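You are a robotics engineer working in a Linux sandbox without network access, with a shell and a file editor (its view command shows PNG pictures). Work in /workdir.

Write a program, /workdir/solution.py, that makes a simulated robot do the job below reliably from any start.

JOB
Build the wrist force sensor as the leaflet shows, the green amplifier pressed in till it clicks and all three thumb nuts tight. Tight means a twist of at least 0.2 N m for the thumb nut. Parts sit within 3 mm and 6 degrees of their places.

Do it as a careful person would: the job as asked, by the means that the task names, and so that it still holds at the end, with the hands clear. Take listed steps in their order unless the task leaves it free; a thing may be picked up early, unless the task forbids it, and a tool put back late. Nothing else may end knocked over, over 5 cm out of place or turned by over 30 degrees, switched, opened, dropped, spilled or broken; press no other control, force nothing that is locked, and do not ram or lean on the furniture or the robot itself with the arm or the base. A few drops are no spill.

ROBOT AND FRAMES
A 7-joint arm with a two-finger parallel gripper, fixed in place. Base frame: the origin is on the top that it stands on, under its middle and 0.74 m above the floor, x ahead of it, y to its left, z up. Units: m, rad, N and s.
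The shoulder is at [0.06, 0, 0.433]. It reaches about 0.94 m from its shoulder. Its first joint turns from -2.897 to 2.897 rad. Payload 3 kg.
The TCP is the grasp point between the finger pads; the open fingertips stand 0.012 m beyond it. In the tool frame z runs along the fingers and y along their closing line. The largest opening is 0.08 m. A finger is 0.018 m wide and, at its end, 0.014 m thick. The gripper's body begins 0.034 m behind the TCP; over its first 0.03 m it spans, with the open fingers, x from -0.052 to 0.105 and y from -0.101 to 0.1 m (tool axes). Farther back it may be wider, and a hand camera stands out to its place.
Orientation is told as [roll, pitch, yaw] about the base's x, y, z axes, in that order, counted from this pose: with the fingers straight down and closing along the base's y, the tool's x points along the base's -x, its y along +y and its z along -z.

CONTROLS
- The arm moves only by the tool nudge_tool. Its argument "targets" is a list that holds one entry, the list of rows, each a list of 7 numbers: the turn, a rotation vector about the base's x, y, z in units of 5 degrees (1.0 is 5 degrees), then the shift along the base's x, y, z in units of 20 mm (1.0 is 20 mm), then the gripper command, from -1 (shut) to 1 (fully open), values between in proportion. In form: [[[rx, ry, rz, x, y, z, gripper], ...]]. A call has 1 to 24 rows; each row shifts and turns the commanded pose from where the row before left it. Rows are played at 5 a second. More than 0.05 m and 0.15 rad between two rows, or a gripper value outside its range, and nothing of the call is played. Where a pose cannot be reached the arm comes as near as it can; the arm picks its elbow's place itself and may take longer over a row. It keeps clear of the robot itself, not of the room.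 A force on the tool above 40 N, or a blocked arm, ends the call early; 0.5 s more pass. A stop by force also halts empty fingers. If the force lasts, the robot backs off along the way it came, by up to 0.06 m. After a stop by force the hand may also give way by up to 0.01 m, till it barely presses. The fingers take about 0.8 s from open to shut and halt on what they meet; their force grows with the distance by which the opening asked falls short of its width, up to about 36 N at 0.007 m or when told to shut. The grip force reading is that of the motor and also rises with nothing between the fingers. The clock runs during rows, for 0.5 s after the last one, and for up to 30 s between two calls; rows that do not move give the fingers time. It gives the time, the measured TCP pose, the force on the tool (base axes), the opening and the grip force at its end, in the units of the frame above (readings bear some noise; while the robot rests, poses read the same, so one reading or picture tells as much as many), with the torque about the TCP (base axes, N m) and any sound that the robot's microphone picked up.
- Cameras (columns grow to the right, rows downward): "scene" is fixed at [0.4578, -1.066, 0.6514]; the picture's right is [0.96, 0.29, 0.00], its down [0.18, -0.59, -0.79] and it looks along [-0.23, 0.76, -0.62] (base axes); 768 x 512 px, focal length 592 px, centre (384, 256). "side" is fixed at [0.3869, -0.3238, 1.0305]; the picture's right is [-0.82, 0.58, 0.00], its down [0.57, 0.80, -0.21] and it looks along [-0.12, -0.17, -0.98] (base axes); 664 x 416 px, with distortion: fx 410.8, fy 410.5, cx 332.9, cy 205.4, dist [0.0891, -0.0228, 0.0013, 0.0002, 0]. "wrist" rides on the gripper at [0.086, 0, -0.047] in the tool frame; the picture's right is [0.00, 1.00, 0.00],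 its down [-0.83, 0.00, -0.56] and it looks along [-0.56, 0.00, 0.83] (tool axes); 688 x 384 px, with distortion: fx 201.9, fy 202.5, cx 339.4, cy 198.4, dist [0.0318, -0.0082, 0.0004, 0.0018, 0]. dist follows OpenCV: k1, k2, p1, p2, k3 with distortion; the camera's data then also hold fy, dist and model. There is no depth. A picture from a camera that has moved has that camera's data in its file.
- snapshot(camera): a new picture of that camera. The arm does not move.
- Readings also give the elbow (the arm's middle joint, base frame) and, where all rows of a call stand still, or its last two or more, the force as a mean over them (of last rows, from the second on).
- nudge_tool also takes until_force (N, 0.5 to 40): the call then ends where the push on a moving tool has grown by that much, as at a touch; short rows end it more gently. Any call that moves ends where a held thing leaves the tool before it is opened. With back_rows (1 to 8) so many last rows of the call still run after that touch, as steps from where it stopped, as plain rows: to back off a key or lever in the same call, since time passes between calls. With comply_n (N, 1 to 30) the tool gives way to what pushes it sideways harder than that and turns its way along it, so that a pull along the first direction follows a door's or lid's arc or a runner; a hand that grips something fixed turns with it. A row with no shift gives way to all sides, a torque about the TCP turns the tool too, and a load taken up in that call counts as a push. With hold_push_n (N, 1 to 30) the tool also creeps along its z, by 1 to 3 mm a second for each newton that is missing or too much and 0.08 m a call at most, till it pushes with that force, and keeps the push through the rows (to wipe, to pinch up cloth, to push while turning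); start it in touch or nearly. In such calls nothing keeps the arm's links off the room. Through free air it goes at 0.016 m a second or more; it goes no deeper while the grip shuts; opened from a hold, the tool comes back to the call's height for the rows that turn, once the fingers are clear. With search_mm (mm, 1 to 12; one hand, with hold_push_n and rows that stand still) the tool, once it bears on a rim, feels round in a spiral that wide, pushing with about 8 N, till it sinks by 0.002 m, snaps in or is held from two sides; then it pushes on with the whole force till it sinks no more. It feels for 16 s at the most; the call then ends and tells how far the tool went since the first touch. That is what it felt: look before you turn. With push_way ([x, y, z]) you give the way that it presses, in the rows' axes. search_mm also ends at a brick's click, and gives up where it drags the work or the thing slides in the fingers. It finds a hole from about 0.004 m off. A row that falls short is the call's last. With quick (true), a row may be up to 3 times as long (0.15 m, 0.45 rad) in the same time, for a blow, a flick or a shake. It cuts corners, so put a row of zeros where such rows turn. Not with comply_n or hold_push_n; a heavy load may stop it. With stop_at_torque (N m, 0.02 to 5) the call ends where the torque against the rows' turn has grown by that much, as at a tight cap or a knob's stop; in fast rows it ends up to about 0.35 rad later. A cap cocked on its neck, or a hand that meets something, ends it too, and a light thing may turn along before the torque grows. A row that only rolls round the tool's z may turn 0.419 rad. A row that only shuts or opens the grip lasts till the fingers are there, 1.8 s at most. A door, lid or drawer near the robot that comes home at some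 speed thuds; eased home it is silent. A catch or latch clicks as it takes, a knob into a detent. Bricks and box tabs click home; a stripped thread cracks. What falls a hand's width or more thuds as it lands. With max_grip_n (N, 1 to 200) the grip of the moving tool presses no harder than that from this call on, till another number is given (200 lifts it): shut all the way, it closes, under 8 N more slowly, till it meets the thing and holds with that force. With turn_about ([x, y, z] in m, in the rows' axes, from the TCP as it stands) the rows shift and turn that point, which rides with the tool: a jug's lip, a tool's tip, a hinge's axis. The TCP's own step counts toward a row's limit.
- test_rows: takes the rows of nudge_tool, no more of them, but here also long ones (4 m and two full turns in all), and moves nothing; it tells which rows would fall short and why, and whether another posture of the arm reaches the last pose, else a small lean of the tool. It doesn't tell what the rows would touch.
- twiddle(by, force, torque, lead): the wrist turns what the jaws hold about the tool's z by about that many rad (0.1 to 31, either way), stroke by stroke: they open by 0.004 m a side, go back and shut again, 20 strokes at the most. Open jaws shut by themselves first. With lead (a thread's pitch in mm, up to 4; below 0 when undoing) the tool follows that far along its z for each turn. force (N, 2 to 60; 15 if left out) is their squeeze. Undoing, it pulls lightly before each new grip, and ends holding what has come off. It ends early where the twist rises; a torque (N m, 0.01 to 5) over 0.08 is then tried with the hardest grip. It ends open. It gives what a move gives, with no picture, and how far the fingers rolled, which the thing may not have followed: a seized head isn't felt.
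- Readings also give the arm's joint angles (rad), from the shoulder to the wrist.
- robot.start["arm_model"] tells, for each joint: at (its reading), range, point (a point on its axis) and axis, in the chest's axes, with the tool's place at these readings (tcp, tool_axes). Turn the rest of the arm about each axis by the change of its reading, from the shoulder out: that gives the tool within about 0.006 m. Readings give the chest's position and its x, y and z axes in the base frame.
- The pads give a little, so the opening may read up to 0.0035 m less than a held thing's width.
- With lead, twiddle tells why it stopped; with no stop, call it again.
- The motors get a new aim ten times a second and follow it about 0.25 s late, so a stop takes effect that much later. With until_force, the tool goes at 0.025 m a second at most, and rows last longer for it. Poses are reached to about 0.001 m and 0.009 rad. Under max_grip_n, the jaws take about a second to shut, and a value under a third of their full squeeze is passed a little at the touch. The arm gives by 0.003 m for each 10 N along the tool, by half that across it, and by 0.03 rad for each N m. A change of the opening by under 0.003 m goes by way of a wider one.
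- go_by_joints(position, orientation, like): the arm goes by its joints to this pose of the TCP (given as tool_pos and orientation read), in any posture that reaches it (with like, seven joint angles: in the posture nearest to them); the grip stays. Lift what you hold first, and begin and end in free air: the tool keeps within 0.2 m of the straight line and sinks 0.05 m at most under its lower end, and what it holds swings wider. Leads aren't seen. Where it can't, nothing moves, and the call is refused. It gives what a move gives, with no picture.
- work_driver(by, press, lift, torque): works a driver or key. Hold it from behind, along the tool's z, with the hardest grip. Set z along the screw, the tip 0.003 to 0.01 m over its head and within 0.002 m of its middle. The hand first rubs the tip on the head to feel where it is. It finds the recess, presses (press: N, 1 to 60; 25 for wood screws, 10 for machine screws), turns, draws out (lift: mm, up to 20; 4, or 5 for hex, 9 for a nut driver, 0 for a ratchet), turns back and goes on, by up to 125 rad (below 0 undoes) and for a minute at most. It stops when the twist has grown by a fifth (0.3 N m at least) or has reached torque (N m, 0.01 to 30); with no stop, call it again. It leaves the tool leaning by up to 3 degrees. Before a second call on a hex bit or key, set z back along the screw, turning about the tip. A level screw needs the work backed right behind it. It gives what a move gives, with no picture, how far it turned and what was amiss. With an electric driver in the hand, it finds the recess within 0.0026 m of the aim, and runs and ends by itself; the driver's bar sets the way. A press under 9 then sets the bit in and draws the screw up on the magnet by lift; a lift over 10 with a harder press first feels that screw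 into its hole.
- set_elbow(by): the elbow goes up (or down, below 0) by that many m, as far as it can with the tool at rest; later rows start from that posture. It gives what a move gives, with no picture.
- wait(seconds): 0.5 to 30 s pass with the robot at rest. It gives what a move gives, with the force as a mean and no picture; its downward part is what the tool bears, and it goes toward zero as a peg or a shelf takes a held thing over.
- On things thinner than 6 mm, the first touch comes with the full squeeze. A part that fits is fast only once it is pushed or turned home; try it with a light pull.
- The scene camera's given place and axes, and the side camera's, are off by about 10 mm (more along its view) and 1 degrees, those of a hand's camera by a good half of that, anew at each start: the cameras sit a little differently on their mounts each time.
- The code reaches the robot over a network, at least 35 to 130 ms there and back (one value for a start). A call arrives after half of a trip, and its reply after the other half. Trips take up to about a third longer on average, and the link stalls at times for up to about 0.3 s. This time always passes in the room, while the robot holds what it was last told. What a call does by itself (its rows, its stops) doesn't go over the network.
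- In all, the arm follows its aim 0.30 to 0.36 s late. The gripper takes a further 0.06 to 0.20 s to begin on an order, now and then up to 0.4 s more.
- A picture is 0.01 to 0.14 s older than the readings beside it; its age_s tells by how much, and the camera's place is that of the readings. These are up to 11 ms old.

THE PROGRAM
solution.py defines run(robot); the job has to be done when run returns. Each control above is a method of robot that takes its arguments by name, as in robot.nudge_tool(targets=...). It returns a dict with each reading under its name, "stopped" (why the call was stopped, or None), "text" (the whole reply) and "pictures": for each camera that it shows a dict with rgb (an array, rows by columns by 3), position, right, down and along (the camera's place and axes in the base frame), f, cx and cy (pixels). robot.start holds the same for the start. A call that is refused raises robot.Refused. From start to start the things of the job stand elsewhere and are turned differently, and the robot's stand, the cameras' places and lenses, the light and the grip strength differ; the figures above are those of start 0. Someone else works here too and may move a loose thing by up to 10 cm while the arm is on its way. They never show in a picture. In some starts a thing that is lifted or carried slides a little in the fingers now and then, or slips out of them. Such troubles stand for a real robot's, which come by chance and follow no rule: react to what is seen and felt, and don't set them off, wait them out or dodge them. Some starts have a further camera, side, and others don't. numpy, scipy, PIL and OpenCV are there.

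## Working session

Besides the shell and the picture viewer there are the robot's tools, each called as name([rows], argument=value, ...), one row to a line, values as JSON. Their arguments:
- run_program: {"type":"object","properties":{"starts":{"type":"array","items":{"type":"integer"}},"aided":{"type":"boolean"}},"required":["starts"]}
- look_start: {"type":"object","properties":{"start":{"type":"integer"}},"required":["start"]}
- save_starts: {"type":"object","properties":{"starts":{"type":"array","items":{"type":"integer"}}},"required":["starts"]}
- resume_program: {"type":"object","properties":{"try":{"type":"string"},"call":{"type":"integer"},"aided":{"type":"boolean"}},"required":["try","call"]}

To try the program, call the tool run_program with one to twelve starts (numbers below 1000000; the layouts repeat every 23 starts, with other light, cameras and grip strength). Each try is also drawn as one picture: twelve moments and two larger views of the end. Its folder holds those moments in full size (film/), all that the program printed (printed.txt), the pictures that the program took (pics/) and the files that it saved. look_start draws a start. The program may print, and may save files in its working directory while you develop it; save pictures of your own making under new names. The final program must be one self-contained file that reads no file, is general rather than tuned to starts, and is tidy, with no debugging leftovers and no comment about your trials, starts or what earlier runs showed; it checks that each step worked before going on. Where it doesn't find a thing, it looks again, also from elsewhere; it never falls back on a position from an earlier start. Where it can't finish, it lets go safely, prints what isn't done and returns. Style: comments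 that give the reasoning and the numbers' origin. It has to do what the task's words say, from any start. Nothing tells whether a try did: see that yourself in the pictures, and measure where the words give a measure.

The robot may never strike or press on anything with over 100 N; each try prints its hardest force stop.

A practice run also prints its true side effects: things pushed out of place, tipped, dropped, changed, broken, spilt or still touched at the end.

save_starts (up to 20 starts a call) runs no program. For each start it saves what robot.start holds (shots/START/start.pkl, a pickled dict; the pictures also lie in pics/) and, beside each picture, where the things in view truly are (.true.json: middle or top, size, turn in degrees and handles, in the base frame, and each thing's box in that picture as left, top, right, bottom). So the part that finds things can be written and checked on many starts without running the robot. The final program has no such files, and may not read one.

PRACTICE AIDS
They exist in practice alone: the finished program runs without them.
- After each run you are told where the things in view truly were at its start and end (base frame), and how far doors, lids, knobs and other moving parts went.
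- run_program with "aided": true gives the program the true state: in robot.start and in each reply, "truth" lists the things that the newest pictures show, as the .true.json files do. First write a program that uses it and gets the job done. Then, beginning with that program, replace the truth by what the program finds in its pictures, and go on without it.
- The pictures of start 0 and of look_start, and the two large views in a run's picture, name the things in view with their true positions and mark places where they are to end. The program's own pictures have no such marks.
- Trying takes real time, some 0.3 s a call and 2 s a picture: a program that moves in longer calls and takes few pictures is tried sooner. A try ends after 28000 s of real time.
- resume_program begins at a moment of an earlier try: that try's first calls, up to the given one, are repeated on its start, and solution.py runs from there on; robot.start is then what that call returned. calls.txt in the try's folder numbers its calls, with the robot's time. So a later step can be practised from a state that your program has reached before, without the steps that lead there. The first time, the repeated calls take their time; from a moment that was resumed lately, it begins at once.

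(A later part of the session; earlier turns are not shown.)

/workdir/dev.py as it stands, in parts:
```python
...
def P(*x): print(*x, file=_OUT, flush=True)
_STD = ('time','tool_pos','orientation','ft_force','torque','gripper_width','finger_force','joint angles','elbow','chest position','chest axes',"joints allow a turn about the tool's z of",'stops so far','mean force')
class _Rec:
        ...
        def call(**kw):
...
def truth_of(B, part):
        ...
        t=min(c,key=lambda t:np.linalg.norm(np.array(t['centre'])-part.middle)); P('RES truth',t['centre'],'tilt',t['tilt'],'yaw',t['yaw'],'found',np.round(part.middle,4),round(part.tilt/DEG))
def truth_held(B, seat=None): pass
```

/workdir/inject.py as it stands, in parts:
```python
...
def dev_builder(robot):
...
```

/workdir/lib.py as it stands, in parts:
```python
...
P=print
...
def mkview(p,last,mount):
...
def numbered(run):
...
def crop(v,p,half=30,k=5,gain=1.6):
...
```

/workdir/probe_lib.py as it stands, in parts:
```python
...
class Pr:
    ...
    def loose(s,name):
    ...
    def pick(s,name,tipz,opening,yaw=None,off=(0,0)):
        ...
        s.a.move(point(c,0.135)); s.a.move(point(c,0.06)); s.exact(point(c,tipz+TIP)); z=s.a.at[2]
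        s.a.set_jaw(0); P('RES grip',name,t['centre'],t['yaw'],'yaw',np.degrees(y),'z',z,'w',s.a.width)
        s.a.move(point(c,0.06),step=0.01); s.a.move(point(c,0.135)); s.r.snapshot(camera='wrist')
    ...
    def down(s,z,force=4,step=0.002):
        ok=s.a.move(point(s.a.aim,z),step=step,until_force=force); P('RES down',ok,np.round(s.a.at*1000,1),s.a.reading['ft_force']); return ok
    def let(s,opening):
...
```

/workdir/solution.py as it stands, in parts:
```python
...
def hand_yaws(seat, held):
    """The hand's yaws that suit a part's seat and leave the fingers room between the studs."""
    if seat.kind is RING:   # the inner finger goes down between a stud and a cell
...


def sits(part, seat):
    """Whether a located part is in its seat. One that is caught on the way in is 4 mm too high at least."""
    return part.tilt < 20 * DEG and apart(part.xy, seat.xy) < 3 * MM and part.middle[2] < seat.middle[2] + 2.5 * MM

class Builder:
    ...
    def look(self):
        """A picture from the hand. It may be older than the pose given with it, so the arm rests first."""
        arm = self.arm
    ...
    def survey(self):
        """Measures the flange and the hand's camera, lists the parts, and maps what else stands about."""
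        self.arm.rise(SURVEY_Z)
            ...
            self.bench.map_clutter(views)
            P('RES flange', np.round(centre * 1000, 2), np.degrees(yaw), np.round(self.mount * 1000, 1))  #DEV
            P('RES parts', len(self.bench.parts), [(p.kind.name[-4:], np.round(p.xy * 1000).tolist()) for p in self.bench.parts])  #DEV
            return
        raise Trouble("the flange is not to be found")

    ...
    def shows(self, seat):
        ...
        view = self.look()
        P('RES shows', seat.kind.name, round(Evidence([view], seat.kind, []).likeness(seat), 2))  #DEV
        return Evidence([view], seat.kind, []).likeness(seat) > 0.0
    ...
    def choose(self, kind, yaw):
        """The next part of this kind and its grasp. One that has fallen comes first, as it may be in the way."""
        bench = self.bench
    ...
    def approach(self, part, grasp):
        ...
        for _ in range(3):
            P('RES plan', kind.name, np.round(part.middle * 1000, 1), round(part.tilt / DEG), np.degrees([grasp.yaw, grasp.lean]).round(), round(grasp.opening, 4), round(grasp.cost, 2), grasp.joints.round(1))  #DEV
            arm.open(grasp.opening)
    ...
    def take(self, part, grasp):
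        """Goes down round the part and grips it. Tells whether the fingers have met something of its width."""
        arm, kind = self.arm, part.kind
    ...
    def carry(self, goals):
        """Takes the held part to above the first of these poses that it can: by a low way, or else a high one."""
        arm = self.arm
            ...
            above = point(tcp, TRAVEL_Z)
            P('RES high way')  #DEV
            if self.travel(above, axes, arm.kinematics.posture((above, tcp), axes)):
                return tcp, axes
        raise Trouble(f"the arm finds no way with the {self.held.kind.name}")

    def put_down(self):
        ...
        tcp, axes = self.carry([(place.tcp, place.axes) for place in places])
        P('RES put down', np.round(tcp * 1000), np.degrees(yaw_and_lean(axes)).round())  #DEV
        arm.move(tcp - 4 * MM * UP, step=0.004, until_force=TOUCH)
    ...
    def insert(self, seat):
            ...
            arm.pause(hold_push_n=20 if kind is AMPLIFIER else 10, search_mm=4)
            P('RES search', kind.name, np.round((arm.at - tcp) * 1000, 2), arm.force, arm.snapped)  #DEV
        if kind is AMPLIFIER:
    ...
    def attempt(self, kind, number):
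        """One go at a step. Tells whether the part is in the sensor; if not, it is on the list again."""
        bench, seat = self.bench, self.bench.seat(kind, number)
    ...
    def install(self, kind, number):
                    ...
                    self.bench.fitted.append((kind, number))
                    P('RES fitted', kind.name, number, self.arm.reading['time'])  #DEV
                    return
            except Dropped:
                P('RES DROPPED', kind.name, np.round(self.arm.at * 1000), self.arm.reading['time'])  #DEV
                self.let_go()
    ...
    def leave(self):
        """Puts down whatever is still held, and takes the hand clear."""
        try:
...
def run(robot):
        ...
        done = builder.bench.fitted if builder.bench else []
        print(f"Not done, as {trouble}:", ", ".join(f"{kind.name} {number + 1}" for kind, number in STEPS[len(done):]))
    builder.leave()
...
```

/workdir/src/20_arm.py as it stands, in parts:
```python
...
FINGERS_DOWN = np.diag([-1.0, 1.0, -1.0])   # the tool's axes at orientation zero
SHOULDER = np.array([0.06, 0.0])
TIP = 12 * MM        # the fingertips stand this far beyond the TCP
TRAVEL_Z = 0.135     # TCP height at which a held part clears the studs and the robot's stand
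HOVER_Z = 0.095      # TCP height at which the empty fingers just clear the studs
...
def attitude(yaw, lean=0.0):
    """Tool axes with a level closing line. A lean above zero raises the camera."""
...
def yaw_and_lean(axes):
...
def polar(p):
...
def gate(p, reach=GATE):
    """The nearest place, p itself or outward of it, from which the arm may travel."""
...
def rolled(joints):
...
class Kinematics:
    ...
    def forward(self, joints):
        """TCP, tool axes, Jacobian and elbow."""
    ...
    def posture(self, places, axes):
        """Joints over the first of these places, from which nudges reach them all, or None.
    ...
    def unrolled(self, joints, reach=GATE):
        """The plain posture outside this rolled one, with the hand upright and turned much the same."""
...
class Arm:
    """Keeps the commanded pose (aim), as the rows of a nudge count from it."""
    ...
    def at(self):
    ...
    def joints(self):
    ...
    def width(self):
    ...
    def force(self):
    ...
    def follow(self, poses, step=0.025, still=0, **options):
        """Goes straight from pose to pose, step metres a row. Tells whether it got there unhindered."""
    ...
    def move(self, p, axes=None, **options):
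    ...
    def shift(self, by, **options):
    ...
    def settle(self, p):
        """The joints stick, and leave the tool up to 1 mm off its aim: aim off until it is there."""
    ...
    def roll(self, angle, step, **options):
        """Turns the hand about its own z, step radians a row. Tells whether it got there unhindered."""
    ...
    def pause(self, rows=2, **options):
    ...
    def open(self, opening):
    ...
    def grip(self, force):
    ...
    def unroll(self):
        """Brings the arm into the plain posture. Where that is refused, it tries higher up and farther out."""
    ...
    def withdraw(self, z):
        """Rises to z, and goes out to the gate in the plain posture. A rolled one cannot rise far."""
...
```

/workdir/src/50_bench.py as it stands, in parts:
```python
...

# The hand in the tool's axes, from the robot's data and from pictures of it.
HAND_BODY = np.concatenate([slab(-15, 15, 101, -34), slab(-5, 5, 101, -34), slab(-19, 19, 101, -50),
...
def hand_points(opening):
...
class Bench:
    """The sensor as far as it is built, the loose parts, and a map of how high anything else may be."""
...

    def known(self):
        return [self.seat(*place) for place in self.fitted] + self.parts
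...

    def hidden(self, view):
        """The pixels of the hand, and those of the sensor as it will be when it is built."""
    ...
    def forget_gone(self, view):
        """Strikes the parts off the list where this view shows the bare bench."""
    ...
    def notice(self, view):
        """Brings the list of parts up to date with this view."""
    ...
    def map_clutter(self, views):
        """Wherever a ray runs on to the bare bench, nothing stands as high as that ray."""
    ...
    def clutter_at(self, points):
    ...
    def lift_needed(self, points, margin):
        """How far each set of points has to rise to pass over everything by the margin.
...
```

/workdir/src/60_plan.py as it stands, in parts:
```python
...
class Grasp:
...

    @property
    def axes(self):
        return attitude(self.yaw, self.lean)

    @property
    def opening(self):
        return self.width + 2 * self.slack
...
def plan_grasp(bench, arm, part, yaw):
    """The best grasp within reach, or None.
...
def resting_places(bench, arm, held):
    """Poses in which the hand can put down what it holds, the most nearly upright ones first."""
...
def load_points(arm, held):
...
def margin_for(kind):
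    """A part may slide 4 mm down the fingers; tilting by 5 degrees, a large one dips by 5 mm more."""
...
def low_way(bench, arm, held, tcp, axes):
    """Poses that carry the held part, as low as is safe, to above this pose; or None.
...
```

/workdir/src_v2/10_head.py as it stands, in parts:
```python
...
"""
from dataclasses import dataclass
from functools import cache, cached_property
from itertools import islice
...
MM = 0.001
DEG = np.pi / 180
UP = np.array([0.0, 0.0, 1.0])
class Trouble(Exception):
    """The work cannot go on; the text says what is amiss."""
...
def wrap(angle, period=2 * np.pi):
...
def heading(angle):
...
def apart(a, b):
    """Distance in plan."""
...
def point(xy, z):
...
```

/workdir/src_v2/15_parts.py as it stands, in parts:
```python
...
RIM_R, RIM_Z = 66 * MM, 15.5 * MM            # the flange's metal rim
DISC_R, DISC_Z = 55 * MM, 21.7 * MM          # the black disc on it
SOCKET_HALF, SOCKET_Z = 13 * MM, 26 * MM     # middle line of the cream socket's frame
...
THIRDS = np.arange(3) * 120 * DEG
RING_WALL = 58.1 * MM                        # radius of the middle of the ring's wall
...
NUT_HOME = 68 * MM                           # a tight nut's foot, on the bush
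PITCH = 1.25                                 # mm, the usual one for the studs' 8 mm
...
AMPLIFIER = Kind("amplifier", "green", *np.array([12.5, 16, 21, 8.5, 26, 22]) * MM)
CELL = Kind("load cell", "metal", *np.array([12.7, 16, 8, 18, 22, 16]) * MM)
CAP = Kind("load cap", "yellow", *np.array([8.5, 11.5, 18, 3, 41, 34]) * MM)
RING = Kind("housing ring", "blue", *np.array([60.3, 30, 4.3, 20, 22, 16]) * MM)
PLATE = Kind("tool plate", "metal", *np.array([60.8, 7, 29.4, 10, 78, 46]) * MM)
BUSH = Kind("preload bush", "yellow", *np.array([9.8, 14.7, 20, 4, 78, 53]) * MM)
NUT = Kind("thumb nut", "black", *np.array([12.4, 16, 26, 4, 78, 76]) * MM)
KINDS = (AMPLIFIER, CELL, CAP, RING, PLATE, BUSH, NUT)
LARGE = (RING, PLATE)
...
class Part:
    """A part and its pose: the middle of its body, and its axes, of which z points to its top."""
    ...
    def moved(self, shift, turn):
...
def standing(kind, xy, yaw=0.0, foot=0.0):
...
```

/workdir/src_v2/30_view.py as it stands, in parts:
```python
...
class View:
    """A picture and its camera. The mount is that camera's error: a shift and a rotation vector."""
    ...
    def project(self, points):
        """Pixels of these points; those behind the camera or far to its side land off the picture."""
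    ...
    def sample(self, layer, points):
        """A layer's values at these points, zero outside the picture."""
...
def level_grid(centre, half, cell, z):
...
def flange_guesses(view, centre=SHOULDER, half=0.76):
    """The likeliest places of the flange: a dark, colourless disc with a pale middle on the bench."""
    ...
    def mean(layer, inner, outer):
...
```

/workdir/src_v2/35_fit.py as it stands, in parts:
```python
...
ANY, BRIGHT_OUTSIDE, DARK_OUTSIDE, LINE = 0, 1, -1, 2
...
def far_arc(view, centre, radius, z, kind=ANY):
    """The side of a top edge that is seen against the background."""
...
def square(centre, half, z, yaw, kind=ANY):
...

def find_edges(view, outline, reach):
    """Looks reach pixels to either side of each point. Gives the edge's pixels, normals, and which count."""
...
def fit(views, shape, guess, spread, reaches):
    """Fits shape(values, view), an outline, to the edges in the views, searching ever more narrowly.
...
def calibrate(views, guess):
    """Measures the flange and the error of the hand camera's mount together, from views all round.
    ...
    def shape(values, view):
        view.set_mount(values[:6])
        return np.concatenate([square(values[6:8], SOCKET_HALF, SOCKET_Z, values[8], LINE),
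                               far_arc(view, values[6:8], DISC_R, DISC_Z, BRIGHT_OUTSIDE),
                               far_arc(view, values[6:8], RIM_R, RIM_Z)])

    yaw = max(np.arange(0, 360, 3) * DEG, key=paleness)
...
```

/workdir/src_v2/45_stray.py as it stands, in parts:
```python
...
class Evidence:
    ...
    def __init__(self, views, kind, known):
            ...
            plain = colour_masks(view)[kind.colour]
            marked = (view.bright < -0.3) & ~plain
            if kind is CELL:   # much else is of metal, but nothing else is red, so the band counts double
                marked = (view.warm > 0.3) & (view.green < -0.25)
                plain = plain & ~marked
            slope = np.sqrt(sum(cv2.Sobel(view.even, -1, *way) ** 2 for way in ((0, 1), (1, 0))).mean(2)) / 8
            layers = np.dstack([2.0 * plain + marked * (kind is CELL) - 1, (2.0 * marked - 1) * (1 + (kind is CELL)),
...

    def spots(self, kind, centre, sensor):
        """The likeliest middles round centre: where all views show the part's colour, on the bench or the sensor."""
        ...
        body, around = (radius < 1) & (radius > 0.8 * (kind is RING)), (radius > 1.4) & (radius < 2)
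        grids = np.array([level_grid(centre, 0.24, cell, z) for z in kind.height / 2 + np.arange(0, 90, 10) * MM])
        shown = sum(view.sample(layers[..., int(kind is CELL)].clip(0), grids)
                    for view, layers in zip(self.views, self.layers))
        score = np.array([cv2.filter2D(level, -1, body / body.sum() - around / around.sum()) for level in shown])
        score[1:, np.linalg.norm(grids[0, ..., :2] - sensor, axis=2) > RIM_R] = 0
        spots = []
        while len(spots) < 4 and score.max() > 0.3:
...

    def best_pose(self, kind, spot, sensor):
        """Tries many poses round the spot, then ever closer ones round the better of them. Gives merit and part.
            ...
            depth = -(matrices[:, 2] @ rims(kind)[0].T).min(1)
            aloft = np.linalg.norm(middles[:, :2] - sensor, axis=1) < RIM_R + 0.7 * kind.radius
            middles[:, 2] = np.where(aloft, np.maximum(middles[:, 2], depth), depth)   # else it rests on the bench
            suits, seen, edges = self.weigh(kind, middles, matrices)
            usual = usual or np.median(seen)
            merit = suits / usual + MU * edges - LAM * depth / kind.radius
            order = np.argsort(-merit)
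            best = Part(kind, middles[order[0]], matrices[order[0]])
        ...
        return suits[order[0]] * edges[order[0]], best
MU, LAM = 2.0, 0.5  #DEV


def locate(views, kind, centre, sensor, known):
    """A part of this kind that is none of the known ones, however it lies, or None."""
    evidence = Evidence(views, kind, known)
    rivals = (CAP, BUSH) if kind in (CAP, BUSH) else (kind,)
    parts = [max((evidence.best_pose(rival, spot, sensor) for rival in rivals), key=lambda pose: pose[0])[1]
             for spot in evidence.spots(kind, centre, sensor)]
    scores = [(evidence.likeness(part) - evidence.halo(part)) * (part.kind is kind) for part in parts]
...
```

View /workdir/shots/22/pics/000_scene.png

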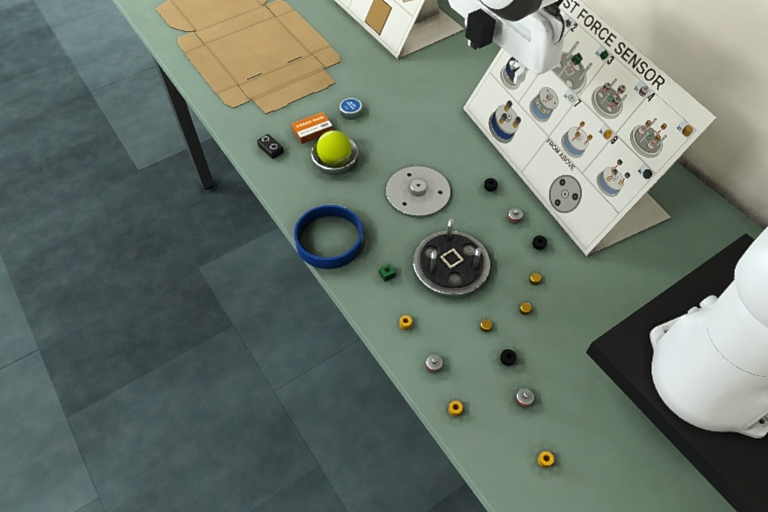

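```bash
cd /workdir && cat > src/70_build.py <<'E'


# ---------------------------------------------------------------- the work

SURVEY_Z = 0.31                # TCP heights for a wide view, over the leaflet,
CLOSE_Z = HOVER_Z + 10 * MM    # and for a close one, over the studs
TOUCH = 5                      # N; a guarded move ends at this push, well above the 0.5 N of noise
LIGHT, FIRM = 15, 200          # N of grip: enough for the small parts, and all there is
TWIST = 0.28                   # N m; the task asks for 0.2, and the reading is good to 0.03
STROKE = 4.0                   # rad; the last joint has 5.7
ATTEMPTS = 8


def hand_yaws(seat, held):
    """The hand's yaws that suit a part's seat and leave the fingers room between the studs."""
    if seat.kind is RING:   # the inner finger goes down between a stud and a cell
        return seat.yaw + np.add.outer(THIRDS, (-28 * DEG, 28 * DEG)).ravel() + np.copysign(90 * DEG, held.middle[1])
    if seat.kind is PLATE:
        return seat.yaw + THIRDS - held.moved(np.zeros(3), FINGERS_DOWN).yaw
    if seat.kind is NUT:    # any will do, but these leave the last joint a long first stroke
        return polar(seat.xy)[1] + np.array([2.2, 1.6])
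    return seat.yaw + np.array([0, np.pi])


def sits(part, seat):
    """Whether a located part is in its seat. One that is caught on the way in is 4 mm too high at least."""
    return part.tilt < 20 * DEG and apart(part.xy, seat.xy) < 3 * MM and part.middle[2] < seat.middle[2] + 2.5 * MM


class Builder:
    def __init__(self, robot):
        self.robot = robot
        self.arm = Arm(robot)
        self.mount = np.zeros(6)
        self.bench = None
        self.held = None   # the part in the fingers, in the tool's frame

    # ------------------------------------------------------------ getting about and looking

    def travel(self, p, axes, joints):
        """Goes high enough that the fingertips, or a held part, 33 mm under the TCP, pass over all on the way."""
        ceiling = self.bench.ceiling(self.arm.aim, p) if self.bench else 0
        z = max(TRAVEL_Z, ceiling + (0.045 if self.held else 0.02))
        return joints is not None and self.arm.travel(p, axes, joints, z)

    def look(self):
        """A picture from the hand. It may be older than the pose given with it, so the arm rests first."""
        arm = self.arm
        arm.call("wait", seconds=0.5)
        picture = self.robot.snapshot(camera="wrist")["pictures"]["wrist"]
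        return View(picture, self.mount, arm.at + arm.axes @ (11 * MM, 0, TIP + 2 * MM))

    def look_round(self, xy, z):
        """Four views, a quarter turn apart, each from a little to one side. Those near a wall are left out."""
        views = []
        turns = np.array([-90, 0, 90, 180]) * DEG
        asides = [0.08] * 4 if z == SURVEY_Z else [0.04, -0.04] * 2
        for turn, aside in zip(turns if self.arm.joints[6] > -0.8 else turns[::-1], asides):
            yaw = polar(xy)[1] + turn
            place, axes = gate(point(xy + aside * heading(yaw + 90 * DEG), z)), attitude(yaw)
            if self.bench:
                hand = hand_points(0.08) @ axes.T + place
                if self.bench.clutter_at(hand).max() > 0.12:
                    continue
                place[2] += max(0, self.bench.lift_needed(hand, 10 * MM))
            if self.travel(place, axes, self.arm.kinematics.posture([place], axes)):
                views.append(self.look())
        return views

    def flange_places(self):
        """Where the flange may be: by the fixed cameras, or else by the hand's, from where the arm began."""
        def likeliest(views):
            guesses = sorted((guess for view in views for guess in flange_guesses(view)), key=lambda guess: -guess[0])
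            return [xy for _, xy in guesses if 0.25 < polar(xy)[0] < 0.65][:2]

        yield from likeliest(View(picture) for name, picture in self.robot.start["pictures"].items() if name != "wrist")
        yield from likeliest(self.look_round(self.arm.kinematics.tcp[:2], SURVEY_Z))

    def survey(self):
        """Measures the flange and the hand's camera, lists the parts, and maps what else stands about."""
        self.arm.rise(SURVEY_Z)
        for guess in self.flange_places():
            self.arm.kinematics.open_side = polar(guess)[1]
            try:
                views = self.look_round(guess, SURVEY_Z)
                centre = calibrate(views, guess)[0]
                views += self.look_round(centre, CLOSE_Z)
                centre, yaw, self.mount = calibrate(views, centre)
            except Trouble:
                continue
            self.bench = Bench(centre, yaw)
            for view in views:
                self.bench.notice(view)
            self.bench.map_clutter(views)
            P('RES flange', np.round(centre * 1000, 2), np.degrees(yaw), np.round(self.mount * 1000, 1))  #DEV
            P('RES parts', len(self.bench.parts), [(p.kind.name[-4:], np.round(p.xy * 1000).tolist()) for p in self.bench.parts])  #DEV
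            return
        raise Trouble("the flange is not to be found")

    def seek(self, kind, near=None):
        """Lists one more part of this kind, however it lies. Looks close by first, and then over the whole kit."""
        bench = self.bench
        reach, angle = polar(bench.centre)
        places = [] if near is None else [(near, True), (near, False)]
        places += [(SHOULDER + reach * heading(angle + aside / reach), False) for aside in (0, 0.18, -0.18)]
        for xy, close in places:
            for _ in range(3):
                aloft = kind in LARGE or apart(xy, bench.centre) < 0.1   # it may lie on top of the studs
                views = self.look_round(xy, CLOSE_Z + 0.04 * aloft if close else SURVEY_Z)
                for view in views:
                    bench.forget_gone(view)
                part = locate(views, kind, xy, 0.2 if close else 0.33, bench) if len(views) > 1 else None
                if part is None:
                    break
                if close and apart(part.xy, xy) < 0.05:
                    bench.parts.append(part)
                    truth_of(self, part)  #DEV
                    return
                xy, close = part.xy, True
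        raise Trouble(f"the {kind.name} is not to be found")

    def shows(self, seat):
        """Looks down on the sensor, from 45 mm past it to have the fingers out of the way. Is a part in this seat?"""
        arm, bench = self.arm, self.bench
        arm.move(point(bench.centre + 0.045 * heading(yaw_and_lean(arm.aim_axes)[0]), arm.aim[2]))
        view = self.look()
        bench.recentre([view])
        P('RES shows', seat.kind.name, round(Evidence([view], seat.kind, []).likeness(seat), 2))  #DEV
        return Evidence([view], seat.kind, []).likeness(seat) > 0

    # ------------------------------------------------------------ taking, carrying and putting down

    def choose(self, kind, yaw):
        """The next part of this kind and its grasp. One that has fallen comes first, as it may be in the way."""
        bench = self.bench
        if not any(part.kind is kind for part in bench.parts):
            self.seek(kind)
        for part in sorted(bench.parts, key=lambda part: (part.stands, apart(part.xy, bench.centre))):
            grasp = plan_grasp(bench, self.arm, part, yaw) if part.kind is kind else None
            if grasp:
                return part, grasp
        raise Trouble(f"the hand cannot get at the {kind.name}")

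    def approach(self, part, grasp):
        """Comes over the part and measures it. Gives the part and its grasp, or None if that has failed."""
        arm, bench, kind = self.arm, self.bench, part.kind
        for _ in range(3):
            P('RES plan', kind.name, np.round(part.middle * 1000, 1), round(part.tilt / DEG), np.degrees([grasp.yaw, grasp.lean]).round(), round(grasp.opening, 4), round(grasp.cost, 2), grasp.joints.round(1))  #DEV
            arm.open(grasp.opening)
            if not self.travel(grasp.hover, grasp.axes, grasp.joints):
                bench.failed.append(grasp)
                return None
            if not part.stands:   # it has just been located, from all sides
                return part, grasp
            view = self.look()
            bench.notice(view)
            listed = [other for other in bench.parts if other.kind is kind and apart(other.xy, part.xy) < 0.02]
            bench.parts = [other for other in bench.parts if other not in listed]
            seen = measure(view, listed[0]) if listed else None
            if seen is None:
                if listed or not any(other.kind is kind for other in bench.parts):
                    self.seek(kind, part.xy)
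                return None
            bench.parts.append(seen)
            part, last, grasp = seen, grasp, plan_grasp(bench, arm, seen, grasp.yaw)
            if grasp is None:
                return None
            if np.linalg.norm(grasp.hover - last.hover) < 15 * MM and abs(wrap(grasp.yaw - last.yaw)) < 50 * DEG:
                return part, grasp
        return None

    def take(self, part, grasp):
        """Goes down round the part and grips it. Tells whether the fingers have met something of its width."""
        arm, kind = self.arm, part.kind
        self.bench.parts.remove(part)
        arm.open(grasp.opening)
        if arm.move(grasp.hover, grasp.axes) and arm.move(grasp.tcp, step=0.005, until_force=TOUCH):
            arm.grip(FIRM if kind in LARGE else LIGHT)
            P('RES grip', kind.name, round(arm.width * 1000, 1), round(grasp.width * 1000, 1), arm.reading['finger_force'])  #DEV
            if abs(arm.width + 0.7 * MM - grasp.width) < 2.8 * MM:   # the pads give a little
                arm.holding = arm.width
                held = part.moved(-arm.axes.T @ arm.at, arm.axes.T)
                middle = held.middle * (1, 0, 1)   # the fingers have drawn it between them
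                middle[1] = np.copysign(RING_WALL, held.middle[1]) if kind is RING else 0
                self.held = Part(kind, middle, held.axes)
                return True
            arm.open(grasp.opening)
        self.bench.failed.append(grasp)
        arm.move(grasp.hover, grasp.axes)
        self.seek(kind, part.xy)
        return False

    def let_go(self):
        arm = self.arm
        self.held = None
        arm.open(arm.width + 7 * MM)
        arm.move(point(arm.aim, max(arm.aim[2] + 0.03, TRAVEL_Z)), step=0.015)

    def lift(self):
        """Lifts the held part just clear, and brings the arm into its plain posture."""
        arm, kinematics, kind = self.arm, self.arm.kinematics, self.held.kind
        poses = [(arm.aim, arm.aim_axes)]
        plain = kinematics.unrolled(arm.joints) if rolled(arm.joints) else None
        if plain is not None:
            poses += [kinematics.forward(joints)[:2] for joints in np.linspace(arm.joints, plain, 12)]
        points = np.array([p + load_points(arm, self.held) @ axes.T for p, axes in poses])
        rise = self.bench.lift_needed(points, margin_for(kind) * (1 + rolled(arm.joints))).max()
        rise = np.clip(rise, 0, max(TRAVEL_Z - arm.aim[2], 0.03))
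        # The plate weighs 2 N, and a pull of 6 N at a stud would begin to tip the sensor.
        if not arm.shift(rise * UP, step=0.005, until_force=TOUCH * (1 + (kind in LARGE))) and arm.force[2] < -2:
            raise Dropped   # it is held fast, and is not to be forced
        arm.unroll()

    def carry(self, goals):
        """Takes the held part to above the first of these poses that it can: by a low way, or else a high one."""
        arm = self.arm
        for tcp, axes in goals:
            way = low_way(self.bench, arm, self.held, tcp, axes)
            P('RES way', way and (len(way), [round(p[2] * 1000) for p, _ in way]))  #DEV
            if way:
                if arm.move(*way[0], step=0.015) and arm.follow(way, step=0.026):
                    return tcp, axes
                break
        for tcp, axes in goals:
            above = point(tcp, TRAVEL_Z)
            P('RES high way')  #DEV
            if self.travel(above, axes, arm.kinematics.posture((above, tcp), axes)):
                return tcp, axes
        raise Trouble(f"the arm finds no way with the {self.held.kind.name}")

    def put_down(self):
        """Sets the held part down on a free spot, as nearly upright as the hand can lean. Gives it as it is put."""
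        arm = self.arm
        self.lift()
        places = islice(resting_places(self.bench, arm, self.held), 6)
        tcp, axes = self.carry([(place.tcp, place.axes) for place in places])
        P('RES put down', np.round(tcp * 1000), np.degrees(yaw_and_lean(axes)).round())  #DEV
        arm.move(tcp - 4 * MM * UP, step=0.004, until_force=TOUCH)
        part = self.held.moved(arm.at, arm.axes)
        self.let_go()
        return part

    # ------------------------------------------------------------ fitting

    def insert(self, seat):
        """Carries the held part to its seat and sets it in. Tells whether it has gone in."""
        arm, kind = self.arm, seat.kind

        def goals():
            yaws = sorted(hand_yaws(seat, self.held), key=lambda yaw: abs(wrap(yaw - yaw_and_lean(arm.aim_axes)[0])))
            return [(seat.middle - attitude(yaw) @ self.held.middle, attitude(yaw)) for yaw in yaws]

        self.lift()
        tcp, axes = self.carry(goals())
        if kind is PLATE:   # held by its round boss, it may have turned in the fingers
            self.held = plate_in_hand(self.look(), self.held, arm.at, arm.axes)
            tcp, axes = goals()[0]
            arm.move(point(tcp, arm.aim[2]), axes)
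        entry = tcp + (kind.entry - kind.seat + 5 * MM) * UP
        if arm.move(entry, step=0.005, until_force=TOUCH):
            arm.settle(entry)
            arm.move(point(arm.aim, tcp[2] - 3 * MM), step=0.002, until_force=TOUCH)
        P('RES down', kind.name, np.round((arm.at - tcp) * 1000, 2), arm.force, arm.snapped)  #DEV
        if not arm.snapped if kind is AMPLIFIER else arm.at[2] > tcp[2] + 1.4 * MM:
            arm.grip(FIRM)
            arm.pause(hold_push_n=20 if kind is AMPLIFIER else 10, search_mm=4)
            P('RES search', kind.name, np.round((arm.at - tcp) * 1000, 2), arm.force, arm.snapped)  #DEV
        if kind is AMPLIFIER:
            return arm.snapped
        # A part may have slid down the fingers by over 3 mm; one that is caught on a rim is 6 mm short.
        return -3 * MM < arm.at[2] - tcp[2] < 4.5 * MM and (kind is not NUT or self.start_thread())

    def stroke(self):
        """Turns the nut as far as the last joint lets it. Gives that angle, or None if the nut has come to a stop."""
        arm = self.arm
        angle = np.clip(arm.kinematics.high[6] - 0.6 - arm.joints[6], 0.1, STROKE)
        return angle if arm.roll(angle, 0.4, stop_at_torque=0.08) else None

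    def start_thread(self):
        """Gives the nut its first turn. Tells whether the thread has caught it, which a light pull shows."""
        arm = self.arm
        arm.grip(LIGHT)
        self.stroke()
        start = arm.aim
        arm.move(point(start, arm.at[2] + 1.5 * MM), step=0.001, still=3)
        caught = arm.force[2] < -1.2
        P('RES pull', arm.force)  #DEV
        arm.move(start)
        return caught

    def tighten(self):
        """Runs the held nut down its stud, stroke by stroke. Tells whether it has withstood the twist.

        The light grip slips before it could harm anything; only the last, slow turn is made with a firm one.
        """
        arm = self.arm
        axis, z = arm.at[:2], arm.at[2]
        lowest = NUT_HOME + NUT.height / 2 + self.held.middle[2]
        for _ in range(20):   # it is 6.5 turns from the stud's tip to the bush
            arm.open(NUT.width + 5 * MM)
            arm.roll(arm.kinematics.low[6] + 0.9 - arm.joints[6], 0.4)
            arm.move(point(axis, max(z, lowest)), attitude(yaw_and_lean(arm.aim_axes)[0]))
            arm.grip(LIGHT)
            if arm.width < NUT.width - 4 * MM:
                raise Dropped
            angle = self.stroke()
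            if angle:
                z -= angle / (2 * np.pi) * PITCH * MM
            else:
                arm.grip(FIRM)
                if not arm.roll(0.9, 0.04, stop_at_torque=TWIST) and "torque" in arm.reading["stopped"]:
                    twist_check(self)  #DEV
                    return True
            axis = (axis + arm.at[:2]) / 2   # while they grip, the fingers are drawn to the nut's axis
        return False

    def is_home(self, seat):
        """Feels the nut's top with the shut fingers. If it is down, so is everything under it."""
        arm = self.arm
        top = point(seat.xy, NUT_HOME + NUT.height + TIP)
        arm.open(0)
        arm.move(top + 10 * MM * UP, step=0.005, until_force=TOUCH)
        arm.move(top - 3 * MM * UP, step=0.002, until_force=TOUCH)
        height = arm.at[2] - top[2]
        P('RES nut top', round(height * 1000, 2), arm.force)  #DEV
        arm.rise(TRAVEL_Z)
        return abs(height) < 2 * MM

    def attempt(self, kind, number):
        """One go at a step. Tells whether the part is in the sensor; if not, it is on the list again."""
        arm, bench, seat = self.arm, self.bench, self.bench.seat(kind, number)
        seated = [part for part in bench.parts if part.kind is kind and sits(part, seat)]
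        if seated and kind is not NUT and (kind is not AMPLIFIER or arm.snapped):
            bench.parts.remove(seated[0])
            return True
        found = self.approach(*self.choose(kind, hand_yaws(seat, None)[0] if kind is NUT else seat.yaw))
        if not found or not self.take(*found):
            return False
        part, grasp = found
        if not part.stands and not (kind is NUT and seated):   # it has to be stood up first
            self.seek(kind, self.put_down().xy)
            return False
        if part.stands and grasp.lean != 0:   # it has to be taken again, where the hand can be upright
            part = self.put_down()
            bench.parts.append(standing(kind, part.xy, part.yaw))
            return False
        if part.stands and not self.insert(seat):
            part = self.put_down()
            bench.recentre(self.look_round(bench.centre, TRAVEL_Z))
            self.seek(kind, part.xy)
            return False
        done = kind is not NUT or self.tighten()
        self.let_go()
        if done and (self.is_home(seat) if kind is NUT else self.shows(seat)):
            return True
        self.seek(kind, seat.xy)
        return False

    def install(self, kind, number):
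        for _ in range(ATTEMPTS):
            try:
                if self.attempt(kind, number):
                    self.bench.fitted.append((kind, number))
                    P('RES fitted', kind.name, number, self.arm.reading['time'])  #DEV
                    return
            except Dropped:
                P('RES DROPPED', kind.name, np.round(self.arm.at * 1000), self.arm.reading['time'])  #DEV
                self.let_go()
                self.seek(kind, self.arm.at[:2])
        raise Trouble(f"the {kind.name} would not go in")

    def leave(self):
        """Puts down whatever is still held, and takes the hand clear."""
        arm = self.arm
        with suppress(Trouble, Dropped):
            if self.held:
                self.put_down()
        with suppress(Dropped):
            if arm.holding:   # there is no better place for it than right here
                arm.move(point(arm.aim, 0), step=0.005, until_force=TOUCH)
        if self.held:
            self.let_go()
        arm.withdraw(0.2)


STEPS = [(kind, number) for kind in KINDS for number in range(1 if kind in (AMPLIFIER, *LARGE) else 3)]


def run(robot):
    robot = _Rec(robot)  #DEV
    builder = Builder(robot)
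    builder = dev_builder(robot)  #DEV
    try:
        builder.survey()
        for step in STEPS:
            builder.install(*step)
    except Trouble as trouble:
        done = builder.bench.fitted if builder.bench else []
        print(f"Not done, as {trouble}:", ", ".join(f"{kind.name} {number + 1}" for kind, number in STEPS[len(done):]))
    builder.leave()
E
python - <<'P'
s=open('/workdir/src/10_head.py').read()
s=s.replace("from dataclasses import dataclass\n","from contextlib import suppress\nfrom dataclasses import dataclass\n")
open('/workdir/src/10_head.py','w').write(s)
s=open('/workdir/src/50_bench.py').read()
s=s.replace('''    def hidden(self, view):''','''    def outline(self, view):
        """The edges that show on top of the sensor, as far as it is built."""
        covered = (PLATE, 0) in self.fitted
        shown = [self.seat(kind, number) for kind, number in self.fitted[self.fitted.index((PLATE, 0)) if covered else 0:]]
        edges = [outline_of(part.kind, view, part.xy, part.yaw, 0, part.foot) for part in shown]
        if (RING, 0) not in self.fitted:
            edges.append(flange_outline(view, self.centre, self.yaw))
        return np.concatenate(edges)

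    def recentre(self, views):
        """The flange stands loose. Takes up its new place if these views fit that clearly better than the old one."""
        def shape(values, view):
            self.centre, self.yaw = values[:2], values[2]
            return self.outline(view)

        old = np.r_[self.centre, self.yaw]
        if views:
            share = fit(views, shape, old, [0.01 * MM, 0.01 * MM, 0.01 * DEG], (2,))[1]
            new, better = max((fit(views, shape, old, [4 * MM, 4 * MM, 3 * DEG], reaches)
                               for reaches in ((3, 2), (14, 8, 4, 2))), key=lambda result: result[1])
            P('RES recentre', np.round((new - old) * (1000, 1000, 1 / DEG), 2), round(share, 2), round(better, 2))  #DEV
            shape(new if better > max(0.45, share + 0.15) else old, views[0])

    def hidden(self, view):''')
open('/workdir/src/50_bench.py','w').write(s)
s=open('/workdir/src/35_fit.py').read()
s=s.replace('''        return np.concatenate([square(values[6:8], SOCKET_HALF, SOCKET_Z, values[8], LINE),
                               far_arc(view, values[6:8], DISC_R, DISC_Z, BRIGHT_OUTSIDE),
                               far_arc(view, values[6:8], RIM_R, RIM_Z)])
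''','''        return flange_outline(view, values[6:8], values[8])
''')
s=s.replace('''def find_edges(''','''def flange_outline(view, centre, yaw):
    return np.concatenate([square(centre, SOCKET_HALF, SOCKET_Z, yaw, LINE),
                           far_arc(view, centre, DISC_R, DISC_Z, BRIGHT_OUTSIDE), far_arc(view, centre, RIM_R, RIM_Z)])


def find_edges(''')
open('/workdir/src/35_fit.py','w').write(s)
s=open('/workdir/dev.py').read()
s=s.replace("def truth_held(B, seat=None): pass\n","""def twist_check(B): pass
""")
open('/workdir/dev.py','w').write(s)
P
python - <<'P'
from lib import *
ims=[]
for run,rng,p in (('017_start4',range(70,86),(0.365,-0.095,0.012)),('017_start1',range(57,73),None),('017_start14',range(206,216),(0.171,-0.319,0.012))):
    N=numbered(run); b,_,m=survey(run)
    ks=[k for k in N if k in rng][:4]
    for k in ks:
        v=mkview(*N[k][:2],m); T=N[k][2]; T=T['things'] if isinstance(T,dict) else T
        q=p or [t for t in T if 'ampl' in t['name']][0]['centre']
        ims.append(crop(v,q,24,5))
        if 'start14' not in run:
            top=v.project(np.array([q[0],q[1],0.016])); u,w=np.rint(top).astype(int)
            print(run,k,'chip',v.green[w,u].round(2),v.warm[w,u].round(2),v.bright[w,u].round(2),'side',v.green[w,u+9].round(2),v.warm[w,u+9].round(2),v.bright[w,u+9].round(2))
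cv2.imwrite('v/a.png',np.vstack([np.hstack(ims[i:i+4]) for i in range(0,len(ims),4)]))
P
```

```text
017_start4 70 chip 0.19 -0.02 -1.36 side 0.12 -0.06 -0.41
017_start4 75 chip -0.02 0.07 -1.39 side 0.17 -0.11 -0.51
017_start4 80 chip 0.08 0.03 -1.29 side 0.11 0.07 -1.14
017_start4 85 chip 0.03 0.04 -1.22 side 0.05 -0.05 -0.46
017_start1 57 chip 0.56 -0.24 -0.81 side 0.55 -0.22 -0.81
017_start1 62 chip 0.13 -0.09 -0.25 side 0.12 -0.09 -0.22
017_start1 67 chip 0.54 -0.26 -0.72 side 0.53 -0.24 -0.69
017_start1 72 chip 0.56 -0.24 -0.87 side 0.56 -0.25 -0.88
```

View /workdir/v/a.png

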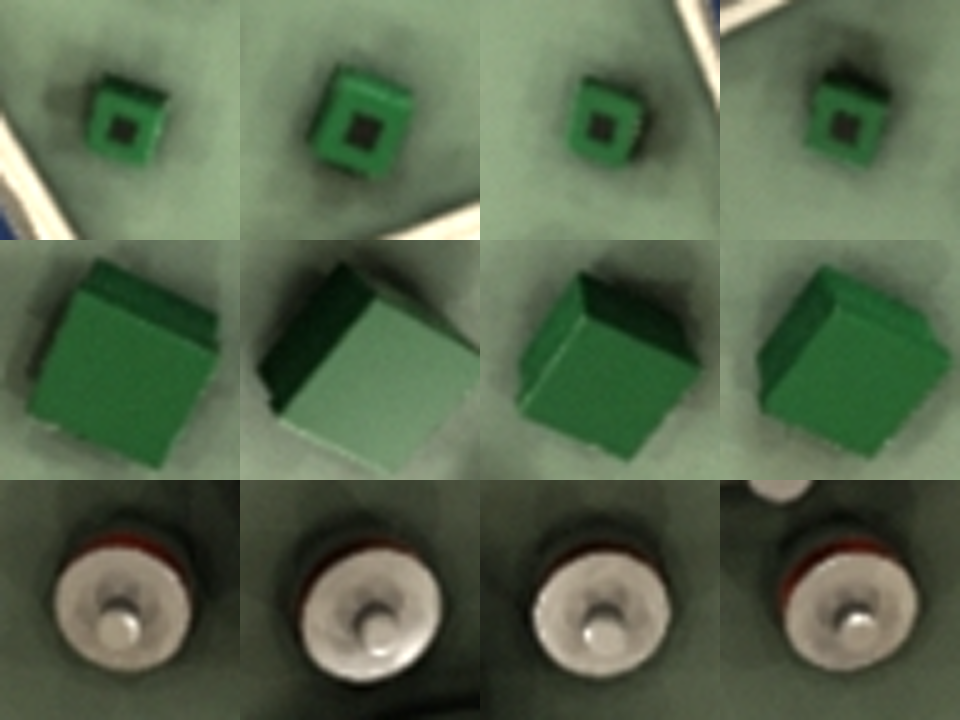

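```bash
cd /workdir && python - <<'P'
s=open('/workdir/src/45_stray.py').read()
s=s.replace('''            marked = (view.bright < -0.3) & ~plain
            if kind is CELL:''','''            marked = (view.bright < -0.3) & ~plain
            if kind is AMPLIFIER:   # its chip is small enough to take on some green from round it
                marked = (view.bright < -0.3) & (view.green < 0.3)
            if kind is CELL:''')
s=s.replace('''                marked = (view.warm > 0.3) & (view.green < -0.25)
                plain = plain & ~marked
''','''                marked = (view.warm > 0.3) & (view.green < -0.25)
            plain = plain & ~marked if kind is CELL else plain
''')
s=s.replace('''    def spots(self, kind, centre, sensor):''','''    def spots(self, kind, centre, reach, bench):''')
s=s.replace('''level_grid(centre, 0.24, cell, z)''','''level_grid(centre, reach, cell, z)''')
s=s.replace('''        shown = sum(view.sample(layers[..., int(kind is CELL)].clip(0), grids)
                    for view, layers in zip(self.views, self.layers))
''','''        shown = sum(view.sample(layers[..., :1 + (kind is CELL)].clip(0).sum(2), grids)
                    for view, layers in zip(self.views, self.layers))
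''')
s=s.replace('''        score[1:, np.linalg.norm(grids[0, ..., :2] - sensor, axis=2) > RIM_R] = 0
''','''        aside = np.linalg.norm(grids[..., :2] - bench.centre, axis=3)
        score[(aside > RIM_R) & (grids[..., 2] > grids[0, ..., 2]) | (aside < DISC_R) & (grids[..., 2] < bench.deck)] = 0
''')
s=s.replace('''    def best_pose(self, kind, spot, sensor):''','''    def best_pose(self, kind, spot, bench):''')
s=s.replace('''            aloft = np.linalg.norm(middles[:, :2] - sensor, axis=1) < RIM_R + 0.7 * kind.radius
            middles[:, 2] = np.where(aloft, np.maximum(middles[:, 2], depth), depth)   # else it rests on the bench
''','''            aside = np.linalg.norm(middles[:, :2] - bench.centre, axis=1)
            aloft = np.maximum(middles[:, 2], depth + bench.deck * (aside < DISC_R))
            middles[:, 2] = np.where(aside < RIM_R + 0.7 * kind.radius, aloft, depth)   # else it rests on the bench
''')
s=s.replace('''            merit = suits / usual + MU * edges - LAM * depth / kind.radius
''','''            merit = suits / usual + 2 * edges - 0.5 * depth / kind.radius + PRIOR * matrices[:, 2, 2]
''')
s=s.replace("MU, LAM = 2.0, 0.5  #DEV","PRIOR = 0.01  #DEV")
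s=s.replace('''def locate(views, kind, centre, sensor, known):
    """A part of this kind that is none of the known ones, however it lies, or None."""
    evidence = Evidence(views, kind, known)''','''def locate(views, kind, centre, reach, bench):
    """A part of this kind round the centre that is none of the known ones, however it lies, or None."""
    evidence = Evidence(views, kind, bench.known())''')
s=s.replace("evidence.best_pose(rival, spot, sensor)","evidence.best_pose(rival, spot, bench)").replace("evidence.spots(kind, centre, sensor)","evidence.spots(kind, centre, reach, bench)")
open('/workdir/src/45_stray.py','w').write(s)
s=open('/workdir/src/50_bench.py').read()
s=s.replace('''    def known(self):''','''    @property
    def deck(self):
        """The lowest level at which a part can lie in the sensor."""
        return BUSH.seat if (PLATE, 0) in self.fitted else CELL.seat

    def known(self):''')
open('/workdir/src/50_bench.py','w').write(s)
P
cat > t20.py <<'P'
# replays every 4-view look of a run through locate, for the kind that was being sought
from lib import *
import re,lib
NAMES={'amplifier module':AMPLIFIER,'load cell':CELL,'load cap':CAP,'housing ring':RING,'tool plate':PLATE,'preload bush':BUSH,'thumb nut':NUT}
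def cases(run,limit=99):
    N=numbered(run); b,_,m=survey(run); sn=[]; n=0
    for l in open(f'runs/{run}/out.txt'):
        if 'snap wrist' in l: sn.append(int(l.split()[0][1:]))
        elif l.startswith('RES fitted'):
            k=[k for k in KINDS if k.name in l][0]; b.fitted.append((k,int(l.split()[-2]))); sn=[]
        elif l.startswith('RES locate'):
            k=[k for k in KINDS if l.startswith('RES locate '+k.name)][0]
            ks=[x for x in sn[-4:] if x in N]; sn=[]
            if len(ks)<3: continue
            views=[mkview(*N[x][:2],m) for x in ks]; T={}
            for x in ks:
                t=N[x][2]; t=t['things'] if isinstance(t,dict) else t
                for u in t or []:
                    if u['name'] in NAMES: T[tuple(u['centre'])]=u
            yield ks,k,views,b,list(T.values()),np.mean([N[x][1]['tool_pos'] for x in ks],axis=0)
            n+=1
            if n>=limit: return
if __name__=='__main__':
  lib.P=lambda *a:None
  for run in sys.argv[2:]:
    for ks,k,views,b,T,c in cases(run,int(sys.argv[1])):
        mine=[t for t in T if NAMES[t['name']] is k and not any(kk is k and apart(b.seat(kk,n).xy,t['centre'])<0.006 for kk,n in b.fitted)]
        if not mine: continue
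        tgt=min(mine,key=lambda t:apart(t['centre'],c))
        b.parts=[standing(NAMES[t['name']],t['centre']) for t in T if t is not tgt and t['foot_top_z'][0]<0.002 and apart(t['centre'],tgt['centre'])>0.005]
        res=[]
        for pr in (0,0.02):
            lib.PRIOR=pr; t0=time.time()
            p=locate(views,k,c[:2],0.2 if c[2]<0.25 else 0.33,b)
            res.append('None' if p is None else f'{np.round((p.middle-tgt["centre"])*1000,1)} tilt {p.tilt/DEG:.0f}')
        print(run[4:],ks[0],k.name,'z %.2f'%c[2],'d %.2f'%apart(tgt['centre'],c),'true',tgt['centre'],tgt['tilt'],'|',' | '.join(res),'%.1fs'%(time.time()-t0))
P
(python t20.py 7 017_start4 017_start1 017_start14 017_start0 > /tmp/a.txt 2>&1 & python t20.py 7 017_start13 017_start3 017_start9 017_start19 > /tmp/b.txt 2>&1; wait); cat /tmp/a.txt /tmp/b.txt
```

```text
start4 50 amplifier z 0.12 d 0.09 true [0.365, -0.095, 0.008] 0 | [0.1 0.3 0. ] tilt 0 | [0.1 0.3 0.2] tilt 1 1.9s
start4 70 amplifier z 0.27 d 0.03 true [0.365, -0.095, 0.008] 0 | [0.4 1.1 0.3] tilt 179 | [-0.2  0.4  0. ] tilt 0 4.2s
start4 110 amplifier z 0.11 d 0.00 true [0.667, -0.129, 0.011] 90 | [-0.6 -0.1 -0.4] tilt 90 | [-0.6 -0.1 -0.4] tilt 90 2.0s
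start4 147 amplifier z 0.11 d 0.01 true [0.663, -0.15, 0.008] 0 | [-0.3  0.1  0.1] tilt 0 | [-0.4 -0.   0.1] tilt 0 1.8s
start4 231 amplifier z 0.11 d 0.00 true [0.667, -0.124, 0.008] 0 | [-0.1 -0.   0.1] tilt 1 | [-0.2  0.   0. ] tilt 0 2.0s
start4 253 amplifier z 0.31 d 0.00 true [0.667, -0.124, 0.008] 0 | [-0.2  0.2  0.1] tilt 180 | [-0.1  0.3  0.1] tilt 180 2.3s
start4 272 amplifier z 0.31 d 0.38 true [0.667, -0.124, 0.008] 0 | None | None 0.5s
start1 57 amplifier z 0.10 d 0.02 true [0.279, -0.254, 0.008] 180 | [ 0.4 -0.3  0.1] tilt 179 | [ 0.6 -0.1  0.1] tilt 180 1.9s
start14 55 amplifier z 0.10 d 0.00 true [0.15, -0.476, 0.008] 0 | [-0.3  0.3  0.1] tilt 0 | [-0.2  0.3  0.1] tilt 0 2.0s
start14 115 load cell z 0.14 d 0.00 true [0.262, -0.348, 0.035] 0 | [-0.  -0.3 -4.5] tilt 1 | [ 0.1 -0.3 -4.8] tilt 0 10.2s
start14 142 load cell z 0.19 d 0.00 true [0.083, -0.443, 0.013] 0 | [ 0.4 -0.9 -4.7] tilt 1 | [ 0.3 -0.8 -4.7] tilt 1 10.3s
start14 206 load cell z 0.14 d 0.02 true [0.172, -0.319, 0.013] 0 | [-0.6 -0.2 -4.6] tilt 2 | [-0.7 -0.2 -4.7] tilt 1 10.0s
start14 220 load cell z 0.31 d 0.02 true [0.172, -0.319, 0.013] 0 | [-0.3  0.1 -4.4] tilt 3 | [-0.3  0.1 -4.3] tilt 3 11.6s
start14 234 load cell z 0.31 d 0.04 true [0.172, -0.319, 0.013] 0 | [-0.3  0.2 -4.4] tilt 3 | [-0.3  0.1 -4.5] tilt 2 11.0s
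start14 246 load cell z 0.31 d 0.18 true [0.208, -0.155, 0.013] 0 | [-0.4 -0.2 -4.5] tilt 2 | [-0.5 -0.2 -4.4] tilt 3 10.8s
start13 179 load cap z 0.11 d 0.08 true [0.169, -0.245, 0.006] 0 | [ 0.   0.4 -0.1] tilt 1 | [ 0.   0.4 -0. ] tilt 2 3.8s
start13 266 housing ring z 0.14 d 0.11 true [0.295, -0.503, 0.023] 8 | [ 0.6 -0.  -0.1] tilt 8 | [ 0.6 -0.  -0.1] tilt 8 2.8s
start13 279 housing ring z 0.14 d 0.00 true [0.295, -0.503, 0.023] 8 | [0.5 0.3 0.5] tilt 8 | [0.4 0.3 0.4] tilt 8 2.5s
start13 303 housing ring z 0.14 d 0.00 true [0.324, -0.523, 0.015] 0 | [0.4 0.2 0. ] tilt 0 | [0.4 0.2 0. ] tilt 0 2.7s
start13 445 thumb nut z 0.15 d 0.11 true [0.378, -0.341, 0.008] 180 | [0.2 0.5 0. ] tilt 180 | [0.1 0.6 0.1] tilt 180 7.7s
start13 458 thumb nut z 0.11 d 0.00 true [0.378, -0.341, 0.008] 180 | [0.  0.8 0. ] tilt 180 | [0.1 0.9 0. ] tilt 180 8.0s
start13 487 thumb nut z 0.11 d 0.07 true [0.312, -0.323, 0.008] 180 | [0.4 0.5 0.1] tilt 180 | [0.4 0.6 0. ] tilt 180 7.8s
start3 300 preload bush z 0.19 d 0.00 true [0.075, -0.372, 0.008] 0 | [ 0.1  0.4 -0.6] tilt 0 | [ 0.2  0.4 -0.5] tilt 1 3.7s
start3 554 thumb nut z 0.11 d 0.13 true [0.278, -0.395, 0.076] 0 | [ 0.1  1.4 -0.2] tilt 1 | [ 0.   1.5 -0.3] tilt 1 7.4s
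start3 575 thumb nut z 0.10 d 0.13 true [0.278, -0.395, 0.076] 0 | None | None 7.8s
start3 595 thumb nut z 0.31 d 0.13 true [0.278, -0.395, 0.076] 0 | [  77.1 -410.1  -68. ] tilt 0 | [  77.2 -410.2  -67.9] tilt 0 8.2s
start3 608 thumb nut z 0.15 d 0.00 true [0.278, -0.395, 0.076] 0 | [ 0.3  0.8 -0.3] tilt 1 | [ 0.2  0.7 -0. ] tilt 2 7.9s
start3 875 thumb nut z 0.10 d 0.13 true [0.281, -0.394, 0.076] 0 | [-0.7  0.3 -0.4] tilt 4 | [-1.1  0.5 -0.8] tilt 3 8.0s
start3 894 thumb nut z 0.15 d 0.00 true [0.281, -0.394, 0.076] 0 | [-0.2 -0.1 -0.2] tilt 2 | [-1.7 -0.9  0.9] tilt 46 7.9s
```

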